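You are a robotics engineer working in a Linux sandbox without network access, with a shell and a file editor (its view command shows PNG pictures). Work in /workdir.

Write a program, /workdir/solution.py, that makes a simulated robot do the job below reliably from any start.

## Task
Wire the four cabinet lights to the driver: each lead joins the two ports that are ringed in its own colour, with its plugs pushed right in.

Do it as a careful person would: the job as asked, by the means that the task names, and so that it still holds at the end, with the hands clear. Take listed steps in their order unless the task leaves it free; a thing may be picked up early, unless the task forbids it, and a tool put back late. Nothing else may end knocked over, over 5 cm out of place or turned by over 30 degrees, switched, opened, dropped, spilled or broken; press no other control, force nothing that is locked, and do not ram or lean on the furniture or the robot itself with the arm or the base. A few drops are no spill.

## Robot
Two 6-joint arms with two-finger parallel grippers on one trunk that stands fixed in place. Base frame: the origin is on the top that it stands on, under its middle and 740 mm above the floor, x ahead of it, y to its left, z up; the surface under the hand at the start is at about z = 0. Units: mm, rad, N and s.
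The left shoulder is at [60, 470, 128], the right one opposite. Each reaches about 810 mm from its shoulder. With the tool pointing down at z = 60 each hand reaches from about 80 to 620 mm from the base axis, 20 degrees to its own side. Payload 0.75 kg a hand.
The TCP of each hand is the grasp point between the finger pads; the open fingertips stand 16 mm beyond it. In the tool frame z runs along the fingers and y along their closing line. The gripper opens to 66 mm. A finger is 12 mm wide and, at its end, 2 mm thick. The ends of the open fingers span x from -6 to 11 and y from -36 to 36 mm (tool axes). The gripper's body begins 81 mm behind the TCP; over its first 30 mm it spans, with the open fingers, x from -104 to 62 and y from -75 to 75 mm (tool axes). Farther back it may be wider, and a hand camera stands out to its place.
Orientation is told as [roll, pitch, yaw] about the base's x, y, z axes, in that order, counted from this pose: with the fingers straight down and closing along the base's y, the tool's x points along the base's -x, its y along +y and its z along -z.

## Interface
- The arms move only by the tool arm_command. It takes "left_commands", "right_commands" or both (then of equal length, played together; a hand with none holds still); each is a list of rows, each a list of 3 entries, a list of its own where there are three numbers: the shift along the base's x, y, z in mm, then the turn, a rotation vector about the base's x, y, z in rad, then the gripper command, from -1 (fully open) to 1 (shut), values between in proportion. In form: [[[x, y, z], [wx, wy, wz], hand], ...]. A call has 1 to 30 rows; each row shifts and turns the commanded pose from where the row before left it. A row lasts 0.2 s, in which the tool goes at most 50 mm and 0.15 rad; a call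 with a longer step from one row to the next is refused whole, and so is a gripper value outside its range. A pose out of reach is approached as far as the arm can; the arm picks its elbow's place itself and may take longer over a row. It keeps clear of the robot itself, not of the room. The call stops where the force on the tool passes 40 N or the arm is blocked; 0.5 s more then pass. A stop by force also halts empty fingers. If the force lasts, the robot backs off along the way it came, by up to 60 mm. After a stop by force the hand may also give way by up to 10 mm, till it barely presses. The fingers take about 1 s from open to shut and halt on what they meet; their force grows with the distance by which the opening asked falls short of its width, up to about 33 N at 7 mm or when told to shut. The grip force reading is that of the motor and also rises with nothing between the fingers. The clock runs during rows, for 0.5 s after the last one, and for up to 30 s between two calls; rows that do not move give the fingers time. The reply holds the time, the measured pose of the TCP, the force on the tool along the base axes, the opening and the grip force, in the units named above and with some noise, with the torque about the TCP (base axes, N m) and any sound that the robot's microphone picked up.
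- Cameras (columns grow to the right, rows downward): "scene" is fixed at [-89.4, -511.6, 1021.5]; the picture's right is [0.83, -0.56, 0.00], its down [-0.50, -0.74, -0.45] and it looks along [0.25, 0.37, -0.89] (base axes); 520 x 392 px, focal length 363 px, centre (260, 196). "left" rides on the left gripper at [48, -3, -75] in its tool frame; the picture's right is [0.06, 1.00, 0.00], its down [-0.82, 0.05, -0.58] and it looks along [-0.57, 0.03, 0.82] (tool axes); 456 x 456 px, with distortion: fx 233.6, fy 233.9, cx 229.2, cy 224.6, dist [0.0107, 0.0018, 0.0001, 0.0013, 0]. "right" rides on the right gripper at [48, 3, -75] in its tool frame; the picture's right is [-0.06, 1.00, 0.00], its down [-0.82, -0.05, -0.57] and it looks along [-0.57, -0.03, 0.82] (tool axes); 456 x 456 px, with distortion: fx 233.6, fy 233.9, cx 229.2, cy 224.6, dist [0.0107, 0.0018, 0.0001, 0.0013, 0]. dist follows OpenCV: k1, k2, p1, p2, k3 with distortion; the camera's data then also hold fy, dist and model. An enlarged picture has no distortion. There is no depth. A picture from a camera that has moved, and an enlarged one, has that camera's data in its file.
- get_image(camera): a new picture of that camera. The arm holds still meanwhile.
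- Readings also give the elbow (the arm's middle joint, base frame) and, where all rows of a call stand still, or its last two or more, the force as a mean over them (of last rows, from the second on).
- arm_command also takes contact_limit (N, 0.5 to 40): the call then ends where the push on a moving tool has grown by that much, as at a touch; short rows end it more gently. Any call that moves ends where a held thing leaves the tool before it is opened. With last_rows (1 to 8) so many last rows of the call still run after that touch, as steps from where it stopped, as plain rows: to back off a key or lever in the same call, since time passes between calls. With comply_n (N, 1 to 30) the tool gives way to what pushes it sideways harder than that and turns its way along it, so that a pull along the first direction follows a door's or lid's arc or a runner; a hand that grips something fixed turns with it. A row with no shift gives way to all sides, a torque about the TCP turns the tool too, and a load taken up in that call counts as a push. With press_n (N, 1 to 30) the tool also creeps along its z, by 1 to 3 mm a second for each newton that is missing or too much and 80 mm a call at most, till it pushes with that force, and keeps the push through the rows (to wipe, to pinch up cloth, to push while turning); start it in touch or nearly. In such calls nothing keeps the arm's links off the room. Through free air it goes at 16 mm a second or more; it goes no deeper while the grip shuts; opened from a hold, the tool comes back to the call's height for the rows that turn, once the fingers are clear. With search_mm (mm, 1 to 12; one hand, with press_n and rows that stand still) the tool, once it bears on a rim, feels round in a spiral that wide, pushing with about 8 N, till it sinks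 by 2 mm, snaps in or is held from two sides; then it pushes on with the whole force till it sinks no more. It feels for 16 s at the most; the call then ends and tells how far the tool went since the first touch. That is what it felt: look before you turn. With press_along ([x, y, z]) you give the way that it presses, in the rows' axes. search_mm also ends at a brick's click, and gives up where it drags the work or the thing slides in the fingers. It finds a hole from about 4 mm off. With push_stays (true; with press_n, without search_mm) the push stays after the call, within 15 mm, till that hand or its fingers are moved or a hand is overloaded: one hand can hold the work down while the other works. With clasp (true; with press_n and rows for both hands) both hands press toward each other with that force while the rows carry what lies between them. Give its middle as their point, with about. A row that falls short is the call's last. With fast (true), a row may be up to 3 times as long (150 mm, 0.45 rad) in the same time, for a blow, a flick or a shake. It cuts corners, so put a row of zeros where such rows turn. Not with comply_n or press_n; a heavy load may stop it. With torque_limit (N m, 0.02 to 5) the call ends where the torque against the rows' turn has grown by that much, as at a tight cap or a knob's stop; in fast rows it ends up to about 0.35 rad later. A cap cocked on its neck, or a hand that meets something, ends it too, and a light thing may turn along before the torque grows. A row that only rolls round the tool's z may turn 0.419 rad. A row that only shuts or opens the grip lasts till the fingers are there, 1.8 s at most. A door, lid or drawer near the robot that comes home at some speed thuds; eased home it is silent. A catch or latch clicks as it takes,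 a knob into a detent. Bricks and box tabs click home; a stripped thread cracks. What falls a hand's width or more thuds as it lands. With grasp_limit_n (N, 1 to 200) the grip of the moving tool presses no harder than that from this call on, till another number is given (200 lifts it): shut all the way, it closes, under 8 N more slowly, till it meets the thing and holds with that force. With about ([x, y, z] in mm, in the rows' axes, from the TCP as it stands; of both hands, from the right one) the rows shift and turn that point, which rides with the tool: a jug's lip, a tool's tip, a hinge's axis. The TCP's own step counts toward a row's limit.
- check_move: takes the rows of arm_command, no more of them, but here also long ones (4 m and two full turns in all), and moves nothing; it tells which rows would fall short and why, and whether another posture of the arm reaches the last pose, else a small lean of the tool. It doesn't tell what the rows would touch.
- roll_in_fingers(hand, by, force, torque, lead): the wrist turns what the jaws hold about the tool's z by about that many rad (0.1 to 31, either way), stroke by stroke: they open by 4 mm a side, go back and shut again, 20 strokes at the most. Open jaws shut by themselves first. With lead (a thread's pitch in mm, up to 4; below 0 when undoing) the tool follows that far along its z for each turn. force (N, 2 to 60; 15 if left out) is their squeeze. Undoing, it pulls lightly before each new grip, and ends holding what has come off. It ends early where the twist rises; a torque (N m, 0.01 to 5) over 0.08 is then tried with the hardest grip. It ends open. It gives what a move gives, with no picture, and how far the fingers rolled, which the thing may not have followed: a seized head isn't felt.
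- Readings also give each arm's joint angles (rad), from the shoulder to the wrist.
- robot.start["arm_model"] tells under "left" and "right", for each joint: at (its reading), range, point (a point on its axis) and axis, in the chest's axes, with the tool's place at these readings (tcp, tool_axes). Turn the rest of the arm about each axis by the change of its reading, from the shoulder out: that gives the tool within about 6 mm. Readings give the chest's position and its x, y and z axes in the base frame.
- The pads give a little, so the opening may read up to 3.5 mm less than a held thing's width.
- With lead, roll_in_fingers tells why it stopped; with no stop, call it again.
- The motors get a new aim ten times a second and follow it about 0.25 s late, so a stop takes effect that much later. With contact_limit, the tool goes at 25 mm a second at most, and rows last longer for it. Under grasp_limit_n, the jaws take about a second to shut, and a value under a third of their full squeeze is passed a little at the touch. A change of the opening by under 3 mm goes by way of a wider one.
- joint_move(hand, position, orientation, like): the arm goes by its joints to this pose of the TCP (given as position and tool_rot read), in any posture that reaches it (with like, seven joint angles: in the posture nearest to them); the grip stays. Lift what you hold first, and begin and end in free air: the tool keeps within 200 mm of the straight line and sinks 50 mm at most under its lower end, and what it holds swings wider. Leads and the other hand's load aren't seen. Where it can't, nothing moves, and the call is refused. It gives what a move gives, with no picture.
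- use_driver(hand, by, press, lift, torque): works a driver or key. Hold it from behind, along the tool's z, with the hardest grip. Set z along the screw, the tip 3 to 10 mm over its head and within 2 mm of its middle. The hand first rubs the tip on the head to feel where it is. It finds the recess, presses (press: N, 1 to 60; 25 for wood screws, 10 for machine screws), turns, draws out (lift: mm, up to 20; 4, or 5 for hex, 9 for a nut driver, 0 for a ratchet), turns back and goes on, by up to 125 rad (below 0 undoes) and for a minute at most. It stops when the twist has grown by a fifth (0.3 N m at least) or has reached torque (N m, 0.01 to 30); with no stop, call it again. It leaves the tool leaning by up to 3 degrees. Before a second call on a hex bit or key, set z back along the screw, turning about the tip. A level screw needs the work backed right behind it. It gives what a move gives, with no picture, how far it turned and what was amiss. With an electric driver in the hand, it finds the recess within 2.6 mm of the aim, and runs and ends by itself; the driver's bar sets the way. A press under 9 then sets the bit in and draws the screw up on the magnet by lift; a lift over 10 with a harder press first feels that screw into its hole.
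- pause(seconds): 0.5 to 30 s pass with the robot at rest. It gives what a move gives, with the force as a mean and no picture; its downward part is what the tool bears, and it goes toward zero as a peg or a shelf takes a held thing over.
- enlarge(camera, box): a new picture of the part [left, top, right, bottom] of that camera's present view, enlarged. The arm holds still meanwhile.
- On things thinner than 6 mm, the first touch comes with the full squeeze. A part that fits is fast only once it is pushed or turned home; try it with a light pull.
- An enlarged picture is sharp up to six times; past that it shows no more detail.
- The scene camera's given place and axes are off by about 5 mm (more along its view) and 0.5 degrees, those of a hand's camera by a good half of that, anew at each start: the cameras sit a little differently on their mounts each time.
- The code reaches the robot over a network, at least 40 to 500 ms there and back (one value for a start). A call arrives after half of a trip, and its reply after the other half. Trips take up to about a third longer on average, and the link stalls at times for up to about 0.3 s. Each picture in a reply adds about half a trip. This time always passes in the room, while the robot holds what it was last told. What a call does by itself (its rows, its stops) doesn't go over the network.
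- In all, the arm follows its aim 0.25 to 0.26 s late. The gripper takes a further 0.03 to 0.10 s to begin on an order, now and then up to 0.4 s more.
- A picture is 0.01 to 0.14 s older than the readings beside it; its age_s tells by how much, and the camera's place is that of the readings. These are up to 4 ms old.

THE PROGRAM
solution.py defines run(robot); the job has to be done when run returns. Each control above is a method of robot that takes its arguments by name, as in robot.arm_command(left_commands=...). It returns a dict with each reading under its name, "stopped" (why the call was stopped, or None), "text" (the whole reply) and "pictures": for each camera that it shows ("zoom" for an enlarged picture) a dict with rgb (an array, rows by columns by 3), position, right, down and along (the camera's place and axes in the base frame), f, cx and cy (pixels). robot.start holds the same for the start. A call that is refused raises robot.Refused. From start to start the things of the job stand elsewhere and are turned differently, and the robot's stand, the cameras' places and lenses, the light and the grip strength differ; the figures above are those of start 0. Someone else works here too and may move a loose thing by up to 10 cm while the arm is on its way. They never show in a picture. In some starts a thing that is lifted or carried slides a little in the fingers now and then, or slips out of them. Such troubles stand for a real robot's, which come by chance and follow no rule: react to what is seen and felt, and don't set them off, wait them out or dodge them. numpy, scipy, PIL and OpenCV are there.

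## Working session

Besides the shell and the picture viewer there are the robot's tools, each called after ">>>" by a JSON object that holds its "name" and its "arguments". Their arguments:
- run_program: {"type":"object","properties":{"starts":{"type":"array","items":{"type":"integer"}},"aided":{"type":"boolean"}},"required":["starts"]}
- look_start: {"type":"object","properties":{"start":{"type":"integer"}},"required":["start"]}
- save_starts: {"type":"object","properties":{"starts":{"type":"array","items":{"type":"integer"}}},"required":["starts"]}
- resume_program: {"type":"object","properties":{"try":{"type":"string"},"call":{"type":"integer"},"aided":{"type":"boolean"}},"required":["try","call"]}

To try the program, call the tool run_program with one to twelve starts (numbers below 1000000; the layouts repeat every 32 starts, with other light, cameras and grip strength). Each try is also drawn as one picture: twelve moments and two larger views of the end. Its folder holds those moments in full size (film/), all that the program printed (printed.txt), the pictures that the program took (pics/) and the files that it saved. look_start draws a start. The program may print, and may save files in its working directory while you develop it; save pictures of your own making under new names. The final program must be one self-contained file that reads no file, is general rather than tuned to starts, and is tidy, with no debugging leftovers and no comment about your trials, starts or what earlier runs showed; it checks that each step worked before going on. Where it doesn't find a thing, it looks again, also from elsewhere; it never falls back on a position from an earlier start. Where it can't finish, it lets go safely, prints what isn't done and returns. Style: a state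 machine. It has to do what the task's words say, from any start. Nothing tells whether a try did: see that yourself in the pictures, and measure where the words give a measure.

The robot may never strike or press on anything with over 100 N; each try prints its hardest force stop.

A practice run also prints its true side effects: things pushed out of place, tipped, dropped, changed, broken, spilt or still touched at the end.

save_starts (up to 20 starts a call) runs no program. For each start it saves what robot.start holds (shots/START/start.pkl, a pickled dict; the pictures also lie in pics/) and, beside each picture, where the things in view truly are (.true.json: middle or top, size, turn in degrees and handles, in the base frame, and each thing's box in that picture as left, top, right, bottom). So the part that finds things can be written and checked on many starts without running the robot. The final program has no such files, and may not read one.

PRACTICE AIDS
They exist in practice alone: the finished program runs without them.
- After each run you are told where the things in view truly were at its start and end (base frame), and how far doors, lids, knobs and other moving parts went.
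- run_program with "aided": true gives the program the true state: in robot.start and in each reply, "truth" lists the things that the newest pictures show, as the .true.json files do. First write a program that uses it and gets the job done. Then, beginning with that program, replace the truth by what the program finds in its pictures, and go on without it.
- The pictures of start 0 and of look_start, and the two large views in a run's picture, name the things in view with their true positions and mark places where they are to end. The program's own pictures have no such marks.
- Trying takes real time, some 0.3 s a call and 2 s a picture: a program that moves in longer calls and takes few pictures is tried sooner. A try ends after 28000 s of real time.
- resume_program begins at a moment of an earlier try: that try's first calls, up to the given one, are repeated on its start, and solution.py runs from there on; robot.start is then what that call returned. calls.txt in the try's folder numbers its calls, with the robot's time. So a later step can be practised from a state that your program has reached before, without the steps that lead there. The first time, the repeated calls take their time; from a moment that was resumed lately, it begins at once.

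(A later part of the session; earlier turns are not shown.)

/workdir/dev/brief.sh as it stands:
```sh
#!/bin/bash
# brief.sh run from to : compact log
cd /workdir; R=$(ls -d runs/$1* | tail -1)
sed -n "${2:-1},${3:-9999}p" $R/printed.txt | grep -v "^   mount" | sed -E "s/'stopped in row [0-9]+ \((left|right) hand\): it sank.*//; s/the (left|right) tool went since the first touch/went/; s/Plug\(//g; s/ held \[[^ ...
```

View /workdir/view/a.png

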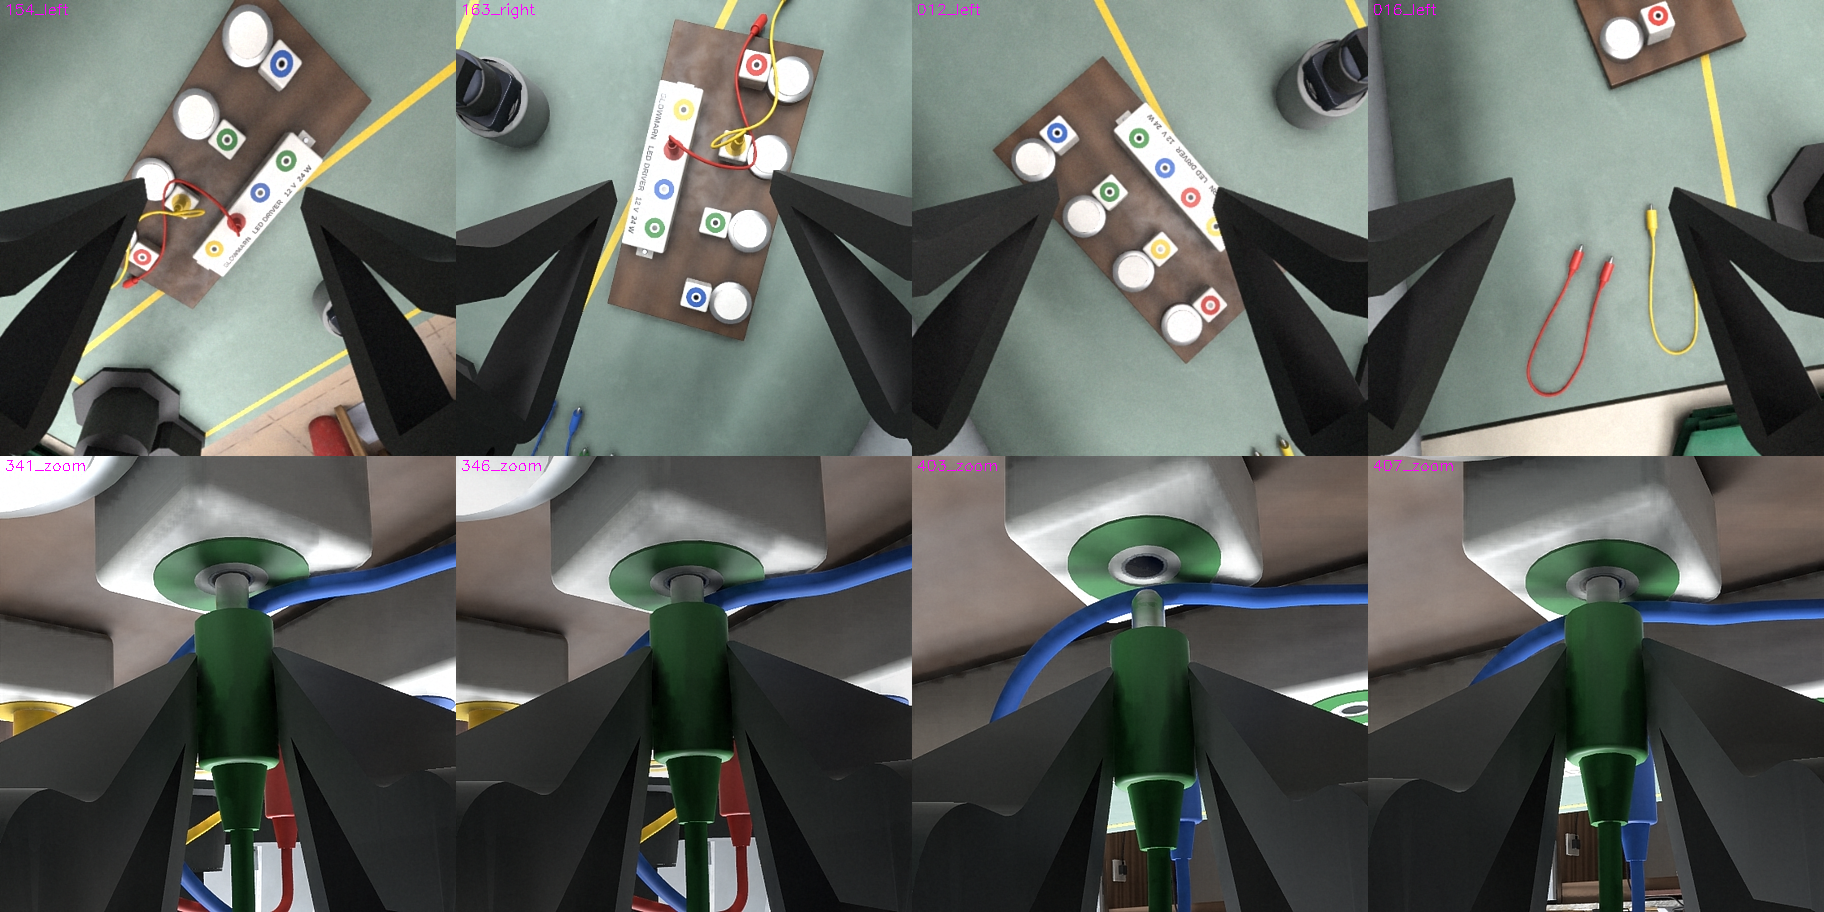

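```bash
cd /workdir; for a in "109 341 355" "111 82 96" "98 203 217" "98 372 386"; do set -- $a; echo "# $1"; sed -n "$2,$3p" runs/032_start$1/printed.txt | grep -E "port|==" | sed -E 's/.*(q[0-9.]+) off along (\S+) across (\S+) h (\S+) az (\S+).*ang (\S+) ahead (\S+).*/(\2 \3 \4)/' | tr '\n' ' '; echo; sed -n "$(($3-1))p" runs/032_start$1/printed.txt | cut -c1-150; done; grep -nE "== (release|regrip|revisit|inspect|finish)|examine 0" runs/032_start99/printed.txt | cut -c1-60 | tail -22; dev/brief.sh 032_start97 76 86; dev/brief.sh 032_start101 560 612
```

```text
# 109
== insert t572 pic118 left yellow 0 (0.1 0.3 -1.0) (-0.5 0.4 -1.1) (-2.9 0.3 -1.3) (-3.4 0.7 -1.4) (-3.7 0.4 -1.5) (-3.8 1.0 -1.4) (0.7 1.3 -1.6) (0.4 1.4 -1.8) (-3.2 1.0 -1.8) (-3.7 1.0 -2.1) (4.5 0.5 -1.8) (4.4 0.8 -2.5) (-5.2 -0.5 -2.5) 
    port [188.5 160.6  39.5] q0.70 off along -5.2 across -0.5 h -2.5 az 180 held [11.8  0.8 21.6] ang 36.0 ahead 6.6 q0.69
# 111
== insert t137 pic34 left yellow 5 (-1.4 -1.1 -0.5) (-1.3 -1.0 -0.7) (-1.3 -1.0 -0.9) (-1.6 -1.1 -1.1) (-1.2 -1.1 -1.0) (-1.3 -1.1 -1.1) (2.0 0.1 -0.5) (2.3 0.0 -2.5) (-2.6 0.4 0.3) (-3.9 0.2 -0.8) (3.4 0.8 1.1) (1.1 -0.1 -2.1) (-2.1 -1.5 1.9) 
    port [332.2  22.8  44.8] q0.67 off along -2.1 across -1.5 h 1.9 az 60 held [12.3  0.1 17.7] ang 35.4 ahead 4.7 q0.78
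# 98
== insert t372 pic73 right green 6 (0.1 -0.9 -1.7) (-0.5 0.8 -2.0) (-0.5 1.1 -2.0) (-0.5 1.3 -2.1) (-0.7 1.4 -2.2) (-0.8 1.4 -2.2) (2.4 -1.1 2.7) (0.4 -1.4 -1.7) (-3.3 -3.1 1.1) (-5.0 0.3 -2.3) (5.1 -2.8 -1.6) (1.5 -0.6 -1.5) (-4.8 -3.0 0.9) 
    port [362.1 -54.3  30.1] q0.57 off along -4.8 across -3.0 h 0.9 az -50 held [10.9 -0.4 24.4] ang 37.6 ahead 7.7 q0.85
# 98
== insert t646 pic134 right blue 7 (0.5 -0.1 -1.0) (0.4 1.0 -1.8) (0.4 1.2 -1.9) (0.2 1.2 -2.0) (0.1 1.3 -2.1) (-0.1 1.4 -2.1) (0.7 -2.8 0.7) (0.3 -0.7 -1.7) (-3.4 -3.8 -1.4) (-3.9 0.1 -2.4) (4.5 -2.5 -0.4) (3.2 -0.7 -1.5) (-5.2 -3.1 -0.2) 
    port [ 380.9 -153.3   31.5] q0.72 off along -5.2 across -3.1 h -0.2 az -50 held [12.7 -0.3 20.7] ang 37.1 ahead 6.8 q0.88
366:== release t649 pic141 right blue 7
417:== release t743 pic159 left yellow 0
419:    examine 0 pic160 q0.37 0.00 
470:== release t825 pic177 left red 4
473:== regrip t829 pic178 left red 4
490:== release t846 pic182 left red 4
496:== inspect t858 pic184 left red 4
497:    examine 0 pic186 None None 
501:    examine 0 pic191 q0.41 inf EMPTY
548:    examine 0 pic266 q0.35 0.00 EMPTY
552:== inspect t1078 pic267 left yellow 0
553:    examine 0 pic269 q0.41 0.00 
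570:== revisit t1126 pic289 right yellow 0
571:== regrip t1134 pic289 right green 6
592:== release t1155 pic293 right green 6
598:== inspect t1166 pic295 right green 6
599:    examine 0 pic297 q0.31 None 
603:    examine 0 pic302 q0.35 None 
606:    examine 0 pic306 q0.37 None 
609:    examine 0 pic310 q0.50 None 
616:    examine 0 pic320 q0.39 0.00 
620:== finish t1212 pic325 left green 6
== sweep_out t123 pic28 left yellow 5
 l t126 n2 [238 452 32] F [-0 1 3] gap 27 q5 1.09 ["left hand out of reach, approached as far as the arm can: row 1 (row 1: the ar
 l t126 n4 [238 452 32] F [0 0 2] gap 27 q5 1.09 ["left hand out of reach, approached as far as the arm can: row 2 (row 2: the arm
 l t127 n4 [238 452 32 ] F [-0 1 1] gap 27 q5 1.09 ["left hand out of reach, approached as far as the arm can: row 1 (row 1: the a
 l t128 n5 [238 452 32 ] F [-1 1 2] gap 27 q5 1.09 ["left hand out of reach, approached as far as the arm can: row 1 (row 1: the a
 l t129 n6 [238 452 32 ] F [-1 1 1] gap 27 q5 1.09 ["left hand out of reach, approached as far as the arm can: row 1 (row 1: the a
 l t130 n7 [238 452 32 ] F [-1 0 2] gap 27 q5 1.09 ["left hand out of reach, approached as far as the arm can: row 1 (row 1: the a
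Setback: a move of the left arm ended early
== recover t130 pic28 left yellow 5
== survey t133 pic28 left yellow 5
 panel (array([257.8, 1.5, -2]), -82, 'yrbgrygb')
 r t774 n1 [172 -71 60] F [0 -6 8] gap 11 q5 0.71 ['heard: snap']
 push [172 -71 60] F 8 q5 0.71
 push [172 -71 60] F 13 q5 0.72
 push [172 -71 60] F 14 q5 0.71
 push [172 -71 60] F 17 q5 0.72
 push [173 -71 60] F 15 q5 0.71
 relax [173 -71 60] F 7.3
 SEATED green off along -2 across 0 h -12.7
== release t778 pic155 right green 3
 opened [173 -72 57] F 4 23.8
 examine 3 pic156 q0.54 0.00 
== survey t783 pic156 right green 3
 panel (array([241.7, 14 , 9]), -98, 'yrbgrygb')
== choose t790 pic157 right green 3
== find t790 pic157 right blue 7
 spot blue []
 spot blue [[216 53 -15 ] brg -22 dip -1 q0.77 m0.12)]
Setback: the right hand finds no blue plug that it can take
== recover t801 pic165 right blue 7
== survey t801 pic165 right blue 7
 panel (array([233.5, 17 , 7]), -97, 'yrbgrygb')
== choose t814 pic166 right blue 7
== survey t823 pic166 left blue 7
 panel (array([240.4, -7.2, 10 ]), -98, 'yrbgrygb')
== choose t828 pic167 left blue 7
== find t828 pic167 left blue 7
 spot blue []
 spot blue []
 spot blue []
 spot blue []
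 spot blue [[158 -220 3] brg -109 dip 18 q0.98 m0.06)]
Setback: the left hand finds no blue plug that it can take
== recover t867 pic179 left blue 7
== survey t867 pic179 left blue 7
 panel (array([241.9, -5.9, 7]), -98, 'yrbgrygb')
== choose t872 pic180 left blue 7
== survey t877 pic180 right blue 7
 panel (array([245.2, 14.1, 7]), -98, 'yrbgrygb')
== choose t882 pic181 right blue 7
== find t882 pic181 right blue 7
 spot blue [[155 -205 7] brg -109 dip 25 q0.99 m0.07)]
== approach t885 pic183 right blue 7
 again [154 -205 3] brg -109 dip 25 q1.00 m0.04) tool [162 -188 101]
 hold False [0 -6] room 0
== grasp t898 pic184 right blue 7
```

```bash
cd /workdir; wc -l src/*; cat src/p0_head.py src/p2_arm.py
```

```text
   95 src/p0_head.py
  327 src/p1_vision.py
  215 src/p1b_panel.py
  259 src/p2_arm.py
  170 src/p3_room.py
  681 src/p4_job.py
   61 src/p9_dev.py
 1808 total
"""Wire the four cabinet lights to the driver: each lead joins the two ports ringed in its colour.

One hand works at a time while the other rests. The arms' readings are some millimetres off, so every
fine move is steered by the hand's own camera, which shows the fingers, the plug and the port together.
For each of the eight plugs the state machine `Wiring` goes through

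    survey -> choose -> find -> approach -> grasp -> carry -> align -> insert -> push -> release

and at the end through `inspect` and `finish`. `lay_down` and `sweep_out` mend a poor grip, `revisit` and
`regrip` push a plug that stands too high, and `recover` takes up the work after a step that failed.
Lengths are in mm, angles in rad and forces in N.
"""
import itertools
import re
from collections import Counter, namedtuple

import cv2
import numpy as np
from scipy.optimize import least_squares
from scipy.spatial.transform import Rotation

UP = np.array([0.0, 0.0, 1.0])
rad = np.radians


class Trouble(Exception):
    """A step didn't work."""


# ---------------------------------------------------------------- geometry

def first(option):
    return option[0]


def unit(v):
    v = np.asarray(v, float)
    return v / np.maximum(np.linalg.norm(v, axis=-1, keepdims=True), 1e-9)


def norm(v):
    return float(np.linalg.norm(v))


def turn(rotvec):
    return Rotation.from_rotvec(rotvec).as_matrix()


def rotvec_of(matrix):
    return Rotation.from_matrix(matrix).as_rotvec()


def rot_y(a):
    c, s = np.cos(a), np.sin(a)
    return np.array([[c, 0, s], [0, 1, 0], [-s, 0, c]])


def rot_z(a):
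    c, s = np.cos(a), np.sin(a)
    return np.array([[c, -s, 0], [s, c, 0], [0, 0, 1]])


def heading(a):
    return np.array([np.cos(a), np.sin(a), 0.0])


def circle(radius, count):
    a = np.arange(count) * 2 * np.pi / count
    return radius * np.stack([np.cos(a), np.sin(a), np.zeros(count)], 1)


def bearing(v):
    return float(np.arctan2(v[1], v[0]))


def wrap(a):
    return (a + np.pi) % (2 * np.pi) - np.pi


def angle_between(a, b):
    return float(np.arccos(np.clip(unit(a) @ unit(b), -1, 1)))


def shortest_turn(a, b):
    """The least rotation that takes direction a to direction b."""
    return turn(unit(np.cross(a, b)) * angle_between(a, b))


FINGERS_DOWN = np.diag([-1.0, 1.0, -1.0])


def leaning(azimuth, lean):
    """Tool axes with the camera's side towards `azimuth`; a lean above 0 lowers that side."""
    return rot_z(azimuth + np.pi) @ rot_y(-lean) @ FINGERS_DOWN



# ---------------------------------------------------------------- arms

UPPER_ARM, FOREARM, HAND = np.array([59.55, 0.0, 300.0]), 300.0, 199.7
WRIST_REACH = 591.0     # from the shoulder, with the elbow bent as little as is allowed
MOVING_JOINTS = [0, 1, 3, 4, 5, 6]
JOINT_PLAY = np.array([5.0, 8.0, 6.0, 1.5, 1.5, 2.0]) * 1e-3   # how far friction lets a joint trail
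STIFFNESS = 3.5     # N for each mm that the command lies beyond what the hand rests on
FULL_GAP = 66.0
FINGER_CORNER = np.array([8.5, 0.0, 15.0])     # the fingertips' corner on the camera's side
FINGER_HEEL = np.array([-4.0, 0.0, 15.5])      # and the one on the other side


def line(start, end, step):
    """Tool poses on the straight way from one pose to another, the first left out."""
    shift, spin = end[0] - start[0], rotvec_of(end[1] @ start[1].T)
    n = int(max(1, np.ceil(norm(shift) / step), np.ceil(norm(spin) / 0.12)))
    return [(start[0] + shift * k / n, turn(spin * k / n) @ start[1]) for k in range(1, n + 1)]


class Arm:
    """One arm: its readings, its kinematics, its camera and its moves."""

    def __init__(self, robot, side, sounds):
        self.robot, self.side, self.sounds = robot, side, sounds
        self.way = 1 if side == "left" else -1
        model = robot.start["arm_model"][side]
        self.limits = np.array(model["range"])[MOVING_JOINTS]
        self.limits[[2, 4], 0] = 0.6, 0.15     # the elbow and the wrist always stay bent
        self.shoulder = np.array(model["point"][1]) + robot.start["chest position"]
        self.grip = -1.0
        self.trail = np.zeros(6)      # to which side of its play each joint has been drawn
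        self.windup = np.zeros(6)     # how far the joints have been sent beyond where they went
        self.read(robot.start)
        self.lens = View(robot.start["pictures"][side])
        self.mount = (self.axes.T @ (self.lens.pos - self.pos), self.axes.T @ self.lens.axes)
        self.mount_errors = []

    def read(self, reply):
        side = self.side
        self.pos = np.array(reply[side + "_position"], float)
        self.axes = Rotation.from_euler("xyz", reply[side + "_tool_rot"]).as_matrix() @ FINGERS_DOWN
        self.joints = np.array(reply[side + "_joint angles"])[MOVING_JOINTS]
        self.gap = float(reply[side + "_finger_gap"])
        self.upward_force = float(reply[side + "_force"][2])

    def listen(self, reply):
        self.sounds += re.findall(r"snap|pop", " ".join(re.findall(r"heard:.*", reply.get("text", ""))))
        return reply

    @property
    def pose(self):
        return self.pos, self.axes

    @property
    def holds_plug(self):
        return self.grip > 0.9 and 8.0 < self.gap < 13.8

    def in_tool(self, plug):
        return plug.moved(self.axes.T, -self.axes.T @ self.pos)

    def in_base(self, plug):
        return plug.moved(self.axes, self.pos)

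    # kinematics

    def forearm(self, q):
        """The elbow's place and the forearm's axes."""
        axes = rot_z(-self.way * q[0]) @ rot_y(q[1])
        return self.shoulder + axes @ UPPER_ARM, axes @ rot_y(q[2])

    def forward(self, q):
        elbow, axes = self.forearm(q)
        wrist = elbow + axes[:, 2] * FOREARM
        axes = axes @ rot_z(-self.way * q[3]) @ rot_y(q[4]) @ rot_z(-self.way * q[5])
        return wrist + axes[:, 2] * HAND, axes

    def inverse(self, pose):
        """The joint angles for a tool pose, with the wrist bent downward."""
        pos, axes = pose
        wrist = pos - axes[:, 2] * HAND - self.shoulder
        upper, kink = norm(UPPER_ARM), np.arctan2(UPPER_ARM[0], UPPER_ARM[2])
        cosine = np.clip((wrist @ wrist - upper ** 2 - FOREARM ** 2) / (2 * upper * FOREARM), -1, 1)
        bend, waist = np.arccos(cosine), bearing(wrist)
        lift = (np.arctan2(norm(wrist[:2]), wrist[2])
                - np.arctan2(FOREARM * np.sin(bend), upper + FOREARM * cosine) - kink)
        m = (rot_z(waist) @ rot_y(lift + bend + kink)).T @ axes
        return np.array([-self.way * waist, lift, bend + kink, -self.way * np.arctan2(m[1, 2], m[0, 2]),
                         np.arccos(np.clip(m[2, 2], -1, 1)), -self.way * np.arctan2(m[2, 1], -m[2, 0])])

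    def ease(self, pose):
        """How far a pose keeps the joints from their limits, in rad."""
        q = self.inverse(pose)
        return min((q - self.limits[:, 0]).min(), (self.limits[:, 1] - q).min())

    def eased(self, pose):
        """The pose itself, or the nearest one that keeps the joints within their limits."""
        pos, axes = pose
        wrist = pos - axes[:, 2] * HAND - self.shoulder
        beyond = norm(wrist[:2]) - np.sqrt(max(WRIST_REACH ** 2 - wrist[2] ** 2, 0))
        q = self.inverse((pos - max(beyond, 0) * heading(bearing(wrist)), axes))
        return self.forward(np.clip(q, self.limits[:, 0] + 0.03, self.limits[:, 1] - 0.08))

    def straight(self, start, end, step):
        """Tool poses along a straight line, as far as the joints allow it."""
        stations = [start] + [self.eased(pose) for pose in line(start, end, step)]
        return [pose for a, b in zip(stations, stations[1:]) for pose in self.sweep(a, b)]

    def sweep(self, start, end):
        """Tool poses along a straight line in joint space."""
        q0, q1, n = self.inverse(start), self.inverse(end), 1
        while True:
            path = [self.forward(q0 + (q1 - q0) * k / n) for k in range(n + 1)]
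            excess = max(max(norm(b[0] - a[0]) / 30, norm(rotvec_of(b[1] @ a[1].T)) / 0.135)
                         for a, b in zip(path, path[1:]))
            if excess <= 1:
                return path[1:]
            n = max(n + 1, int(n * excess))

    # moves

    def rows(self, start, path):
        return [[(b[0] - a[0]).tolist(), rotvec_of(b[1] @ a[1].T).tolist(), self.grip]
                for a, b in zip([start] + path, path)]

    def command(self, rows, **options):
        reply = self.listen(self.robot.arm_command(**{self.side + "_commands": rows}, **options))
        self.read(reply)
        return reply

    def can_follow(self, path, then=()):
        rows = self.rows(self.pose, path[::-(len(path) // 26 + 1)][::-1] + list(then))
        return "fall short" not in self.listen(self.robot.check_move(**{self.side + "_commands": rows}))["text"]

    def follow(self, path):
        """Move the tool from where it stands through the poses of `path`."""
        poses = [self.pose] + path
        for change in np.diff([self.inverse(pose) for pose in poses], axis=0):
            self.trail = np.clip(self.trail + change / JOINT_PLAY, -1, 1)
        for start in range(0, len(path), 30):
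            stretch = path[start:start + 30]
            reply = self.command(self.rows(poses[start], stretch))
            if reply["stopped"] or ("out of reach" in reply["text"] and norm(self.pos - stretch[-1][0]) > 25):
                self.trail = np.zeros(6)
                raise Trouble("a move of the %s arm ended early" % self.side)
        self.windup = self.windup + self.inverse(path[-1]) - self.inverse(self.pose)

    def relax(self, windup):
        """Stop pressing: take back what the joints have been sent in vain since `windup` was noted."""
        self.follow(self.sweep(self.pose, self.forward(self.inverse(self.pose) + windup - self.windup)))

    def nudge(self, pose, step=12.0):
        """A short straight move that allows for the play of each joint that has to turn back."""
        now, goal = self.inverse(self.pose), self.inverse(pose)
        ways = np.where(np.abs(goal - now) > 0.0012, np.sign(goal - now), self.trail)
        self.follow(self.straight(self.pose, self.forward(goal + JOINT_PLAY * (ways - self.trail)), step))

    def shift(self, by, step=12.0):
        self.nudge((self.pos + by, self.axes), step)

    def mend_posture(self):
        """Bend the elbow and the wrist their usual way again if either has gone straight or beyond."""
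        if self.joints[2] < 0.45 or np.abs(self.joints - self.inverse(self.pose)).max() > 0.5:
            pos, axes = goal = self.eased((self.pos + UP * 60, self.axes))
            self.trail = np.zeros(6)
            self.read(self.listen(self.robot.joint_move(
                hand=self.side, position=pos.tolist(), like=np.insert(self.inverse(goal), 2, 0.0).tolist(),
                orientation=Rotation.from_matrix(axes @ FINGERS_DOWN).as_euler("xyz").tolist())))

    def set_gap(self, gap, rest=5):
        self.grip = float(np.clip(1 - 2 * gap / FULL_GAP, -1, 1))
        self.command(self.rows(self.pose, [self.pose] * rest))

    # pictures

    def mount_error(self):
        return np.median(self.mount_errors, axis=0) if self.mount_errors else np.zeros(3)

    def take(self, picture):
        view = View(picture)
        self.axes = view.axes @ self.mount[1].T
        self.pos = view.pos - self.axes @ self.mount[0]
        view.pos = view.pos + self.axes @ self.mount_error()
        return view

    def pixels_from(self, pose, points):
        """Where the hand's camera would show these points with the tool at `pose`."""
        local = ((np.asarray(points) - pose[0]) @ pose[1] - self.mount[0]) @ self.mount[1]
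        return self.lens.project(self.lens.pos + local @ self.lens.axes.T)

    def would_see(self, pose, points):
        """Which points are in the picture from `pose` and not behind the fingers."""
        pixels = self.pixels_from(pose, points)
        column, row = (pixels - self.lens.centre).T
        free = (row < -62) | (np.abs(column) < 80 + 0.4 * row) if self.grip < 0 else row < -80
        return self.lens.shows(pixels, 14) & free

    def look(self):
        return self.take(self.listen(self.robot.get_image(camera=self.side))["pictures"][self.side])

    def zoom(self, point, half_width):
        """An enlarged picture round a point, `half_width` mm to each side of it."""
        depth = (self.axes.T @ (point - self.pos) - self.mount[0]) @ self.mount[1][:, 2]
        half = float(np.clip(half_width * self.lens.focal[0] / max(depth, 20.0), 38, 226))
        centre = np.clip(self.pixels_from(self.pose, point), half, self.lens.size - half)
        box = np.r_[centre - half, centre + half].round().astype(int).tolist()
        return self.take(self.listen(self.robot.enlarge(camera=self.side, box=box))["pictures"]["zoom"])

    def learn_mount(self, view):
        """Note how far off its given place the camera sits, if the open fingertips stand out."""
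        corners = []
        for sign in (-1, 1):
            expected = view.project(self.pos + self.axes @ (FINGER_CORNER + [0, sign * self.gap / 2, 0]))
            half = int(13 * view.pixels_per_mm(self.pos))
            left, top = (expected - half).astype(int)
            light = view.rgb[top:top + 2 * half, left:left + 2 * half].max(2)
            light = cv2.resize(light, None, fx=4, fy=4, interpolation=cv2.INTER_CUBIC)
            ground, finger = np.percentile(light, [50, 10])
            if ground < finger + 30:
                return
            dark = (light < 0.6 * ground + 0.4 * finger).astype(np.uint8)
            _, labels, stats, _ = cv2.connectedComponentsWithStats(dark)
            rows, columns = np.nonzero(labels == 1 + np.argmax(stats[1:, cv2.CC_STAT_AREA]))
            i = np.argmax(-rows - 0.7 * sign * columns)
            corners.append((np.array([columns[i], rows[i]]) + 0.5) / 4 - 0.5 + [left, top])
        rays = view.rays(corners) @ self.axes
        between, span = np.stack([rays[1], -rays[0]], 1), [0, self.gap + 0.3, 0]
        depths = np.linalg.lstsq(between, span, rcond=None)[0]
        seen = self.axes.T @ (view.pos - self.pos) + (rays[1] * depths[0] + rays[0] * depths[1]) / 2
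        error = self.mount_error() + FINGER_CORNER - seen
        if norm(between @ depths - span) < 1.5 and norm(error) < 12:
            self.mount_errors.append(error)

    def held_plug(self, view, colour, guess, steady=False):
        """The plug between the fingers, in the tool frame, starting from `guess` in that frame.
        A steady one is only expected to have slid along its axis."""
        angle_doubt, depth_doubt = (0.004, 0.5) if steady else (0.12, 3.0)

        def usable(points, names):
            local = (points - self.pos) @ self.axes
            beyond_tips = (local - FINGER_CORNER) @ guess.axis > 0.6
            behind = (local - FINGER_HEEL) @ [0.96, 0, -0.29] < -1.0
            return (names != "flank") | beyond_tips | behind

        def prior(plug):
            local = self.in_tool(plug)
            return [local.middle[1] / 0.7, local.axis[1] / 0.015, np.cross(local.axis, guess.axis)[1] / angle_doubt,
                    np.cross(local.middle - guess.middle, guess.axis)[1] / depth_doubt]

        best = Plug(guess.face, guess.axis)
        for slide, reach in ((0, 2.0), (4, 3.0), (-4, 3.0), (8, 3.0), (-8, 3.0)):
            start = self.in_base(Plug(guess.at(slide), guess.axis))
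            plug = self.in_tool(fit_plug(view, colour, start, prior, (reach, 1.5, 0.8, 0.4), usable))
            if plug.quality > best.quality + 0.2 * (slide != 0):
                best = plug
            if best.quality > 0.8:
                break
        return best
```

```bash
cd /workdir; cat src/p3_room.py
```

```text
# ---------------------------------------------------------------- room and routes

WALL_X, ARM_BASE_RADIUS, POLE_RADIUS, FOREARM_RADIUS = 695.0, 97.0, 40.0, 28.0
# What stands on the panel, as boxes in its frame: middle (along, across), half sizes, height.
PANEL_BOXES = np.array([[0, 0, 200, 100, 10], [0, -59.5, 118, 27.5, 42]]
                       + [[u, 23, 16, 16, 33.5] for u in PORTS[4:, 0]]
                       + [[u, 67, 26, 26, 24] for u in PORTS[4:, 0]], float)
STANDING_HEIGHT = 50.0     # a seated plug with the stiff end of its cable
ARCH_HEIGHT, ARCH_LEAN = 195.0, 70.0     # how high a wired lead stands, and how far it may lean out
LEAD_SPAN = 255.0          # how far apart the tails of a lead's plugs may be taken


def hand_points(gap):
    """Points on the hand's outline in the tool frame: the fingers, and the rest."""
    fingers = [[x, sign * (gap / 2 + y), 15 - 96 * t]
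               for t in (0, 0.12, 0.25, 0.4, 0.55, 0.75, 1) for sign in (-1, 1)
               for x in (-4 - 12 * t, 8.5 + 8 * t) for y in (0, 2 + 32 * t)]
    rail = itertools.product((-24, 24), np.linspace(-75, 75, 7), (-81, -111))
    camera = itertools.product((38, 62), (-15, 0, 15), (-68, -95))
    bracket = [[x, y, z] for x, z in ((-102, -96), (-100, -125), (-75, -90), (-50, -95)) for y in (-21, 0, 21)]
    wrist = [point + [0, 0, z] for z in (-140, -190) for point in circle(45, 8)]
    return np.array(fingers), np.array(list(rail) + list(camera) + bracket + wrist, float)


class Room:
    """What the hands have to keep clear of."""

    def __init__(self):
        self.panel = None
        self.seated = set()

    @staticmethod
    def plug_boxes(ports):
        return np.array([[u, v, 7, 7, z + STANDING_HEIGHT] for u, v, z in PORTS[ports]]).reshape(-1, 5)

    def from_panel(self, points, boxes=None):
        """Each point's distance from the panel and all that stands on it."""
        if self.panel is None:
            return points[:, 2] - 90.0
        boxes = np.vstack([PANEL_BOXES, self.plug_boxes(sorted(self.seated))]) if boxes is None else boxes
        local = (points - self.panel.origin) @ rot_z(bearing(self.panel.axes[:, 0]))
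        beyond = np.concatenate([np.abs(local[:, None, :2] - boxes[:, :2]) - boxes[:, 2:4],
                                 (local[:, None, 2] - boxes[:, 4])[..., None]], -1)
        return (np.linalg.norm(np.maximum(beyond, 0), axis=-1) + np.minimum(beyond.max(-1), 0)).min(1)

    def room_below(self, pose, points):
        """How far these points of the hand keep from the bench and the panel with the tool at `pose`."""
        points = pose[0] + points @ pose[1].T
        return min(self.from_panel(points).min(), points[:, 2].min())

    def room_aside(self, arm, pose, points):
        """How far they and the forearm keep from the wall, the arm's own base and the robot's pole."""
        points = (pose[0] + points @ pose[1].T)[:, :2]
        elbow, axes = arm.forearm(arm.inverse(pose))
        forearm = (elbow + np.linspace(0, FOREARM, 10)[:, None] * axes[:, 2])[:, :2]
        return min(WALL_X - points[:, 0].max(),
                   np.linalg.norm(points - arm.shoulder[:2], axis=1).min() - ARM_BASE_RADIUS,
                   np.linalg.norm(points, axis=1).min() - POLE_RADIUS,
                   np.linalg.norm(forearm, axis=1).min() - POLE_RADIUS - FOREARM_RADIUS)

    def clearance(self, arm, pose, points):
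        return min(self.room_below(pose, points), self.room_aside(arm, pose, points))

    def grasp_room(self, arm, pose):
        """By how much a grasp has more room than it needs: from things, from the joints'
        limits and from the straight wrist, where small moves take wide swings."""
        body = hand_points(PICK_GAP)[1]
        return min(self.clearance(arm, pose, body) - 12, self.from_panel(pose[0] + body @ pose[1].T).min() - 19,
                   200 * arm.ease(pose) - 25, 100 * (arm.inverse(pose)[4] - 0.4))

    def in_arches(self, pose, points):
        """How deep these points of the hand reach into the space where the plugged-in leads arch."""
        depth, places = 0.0, pose[0] + points @ pose[1].T
        for colour in HUES if self.panel else ():
            ends = [PORTS[i] for i in self.seated if self.panel.colours[i] == colour]
            if len(ends) == 1:
                ends.append(ends[0] + [np.sign(ends[0][0]) * 110, 0, 0])
            if ends:
                start, end = self.panel.place(ends)[:, :2]
                span, offset = end - start, places[:, :2] - start
                aside = np.linalg.norm(offset - np.clip(offset @ span / (span @ span), 0, 1)[:, None] * span, axis=1)
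                depth = max(depth, np.minimum(ARCH_LEAN - aside, ARCH_HEIGHT - places[:, 2]).max())
        return depth

    def routes(self, arm, goal, levels, anchor=None):
        """The ways up to one of the `levels`, across, and down to `goal`, the best first.
        With `anchor`, the hand holds a lead whose other end is seated there."""
        if arm.ease(goal) < 0.05:
            return []
        points, options = np.vstack(hand_points(FULL_GAP * (1 - arm.grip) / 2)), []
        tether = np.inf if anchor is None else max(LEAD_SPAN, self.span(arm.pose, anchor) + 10)
        for detour, level in itertools.product((0, 1), levels):
            if detour and options:
                break
            lift, drop = [arm.eased((np.r_[pos[:2], max(pos[2], level)], axes)) for pos, axes in (arm.pose, goal)]
            below = min(self.room_below(pose, points) for pose in (lift, drop))
            aside = min(self.room_aside(arm, pose, points) for pose in (lift, drop))
            stations = [lift] + [arm.eased((pos + [70, 50 * arm.way, 0], axes)) for pos, axes in (lift, drop)
                                 if detour and self.room_aside(arm, (pos, axes), points) < 70] + [drop]
            across = [pose for a, b in zip(stations, stations[1:]) for pose in arm.sweep(a, b)]
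            if all(self.room_below(pose, points) > np.clip(below - 3, 10, 25)
                   and self.room_aside(arm, pose, points) > min(aside - 3, 25)
                   and self.span(pose, anchor) < tether for pose in [lift] + across):
                path = arm.straight(arm.pose, lift, 25) + across + arm.straight(drop, goal, 18)
                options.append((max(self.in_arches(pose, points) for pose in across) + 0.02 * level, path))
        return [path for _, path in sorted(options, key=first)]

    @staticmethod
    def span(pose, anchor):
        return 0.0 if anchor is None else norm(pose[0] - anchor - UP * STANDING_HEIGHT)


# ---------------------------------------------------------------- grips

PICK_GAP, LOOSE_GAP = 27.0, 17.0
# A plug is held at a slant to the tool's x, so that the hand stands beside it at the port.
LEAST_SLANT, BEST_SLANT, MOST_SLANT = rad([22.5, 40, 70])
USUAL_GRIP = Plug([11.5, 0.0, 19.5], rot_y(-BEST_SLANT)[:, 0])

# A way to take a loose plug: whether the pin points away from the camera's side,
# the hand's roll about the plug, and its lean.
Hold = namedtuple("Hold", "backward roll lean")
HOLDS = [Hold(*hold) for hold in itertools.product(
    (False, True), rad([0, -15, 15]), rad([-40, -35, -31, -27, -23, -18, -12, -6, 0, 8, 16]))]


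def hold_cost(plug, hold):
    """How poor a hold is. With the dearer ones the plug has to be laid down and taken anew."""
    slant = plug.dip - hold.lean
    if hold.backward:
        cost = 12 + abs(plug.dip + hold.lean) / rad(10)
    elif LEAST_SLANT + rad(1) < slant < MOST_SLANT - rad(12):
        cost = abs(slant - BEST_SLANT) / rad(4)
    else:
        cost = 7 + abs(slant - BEST_SLANT) / rad(10)
    return cost + 4.5 * (hold.roll != 0)


def grasp_pose(plug, hold):
    """The tool pose that takes a loose plug just behind its face."""
    axes = turn(plug.axis * hold.roll) @ leaning(bearing(plug.axis) + np.pi * hold.backward, hold.lean)
    down = np.cross(axes[:, 1], plug.axis if hold.backward else -plug.axis)
    corner, heel = axes @ FINGER_CORNER, axes @ FINGER_HEEL
    front = max(corner @ plug.axis, heel @ plug.axis)
    pos = plug.at(-5.5 - front) + down * (8.5 - max(corner @ down, heel @ down))
    lowest = pos[2] + min(corner[2], heel[2]) - abs(axes[2, 1]) * PICK_GAP / 2
    return pos - down * max(plug.bottom - 1.0 - lowest, 0) / max(-down[2], 0.5), axes


def laying_pose(held, plug, least_lean):
    """The tool pose that lays the held plug where `plug` lies, as flat as the hand's lean allows."""
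    backward = held.axis[0] < 0
    lean = np.clip(wrap(np.pi * backward - held.slant), least_lean, rad(16))
    axes = leaning(bearing(plug.axis) + np.pi * backward, lean)
    laid = held.moved(axes, np.zeros(3))
    return (plug.face - laid.face) * [1, 1, 0] - UP * laid.bottom, axes


def plugging_pose(held, port, azimuth, height, tilt=0.0):
    """The tool pose that puts the held plug's tip `height` over a port, along its axis
    or, by `tilt`, with the camera raised."""
    axes = leaning(azimuth, np.pi / 2 - held.slant)
    axes = shortest_turn(axes @ held.axis, -port.normal) @ axes @ rot_y(tilt)
    return port.centre + port.normal * height - axes @ held.tip, axes


def drawn_back(pose, by):
    return pose[0] - by * pose[1][:, 2], pose[1]
```

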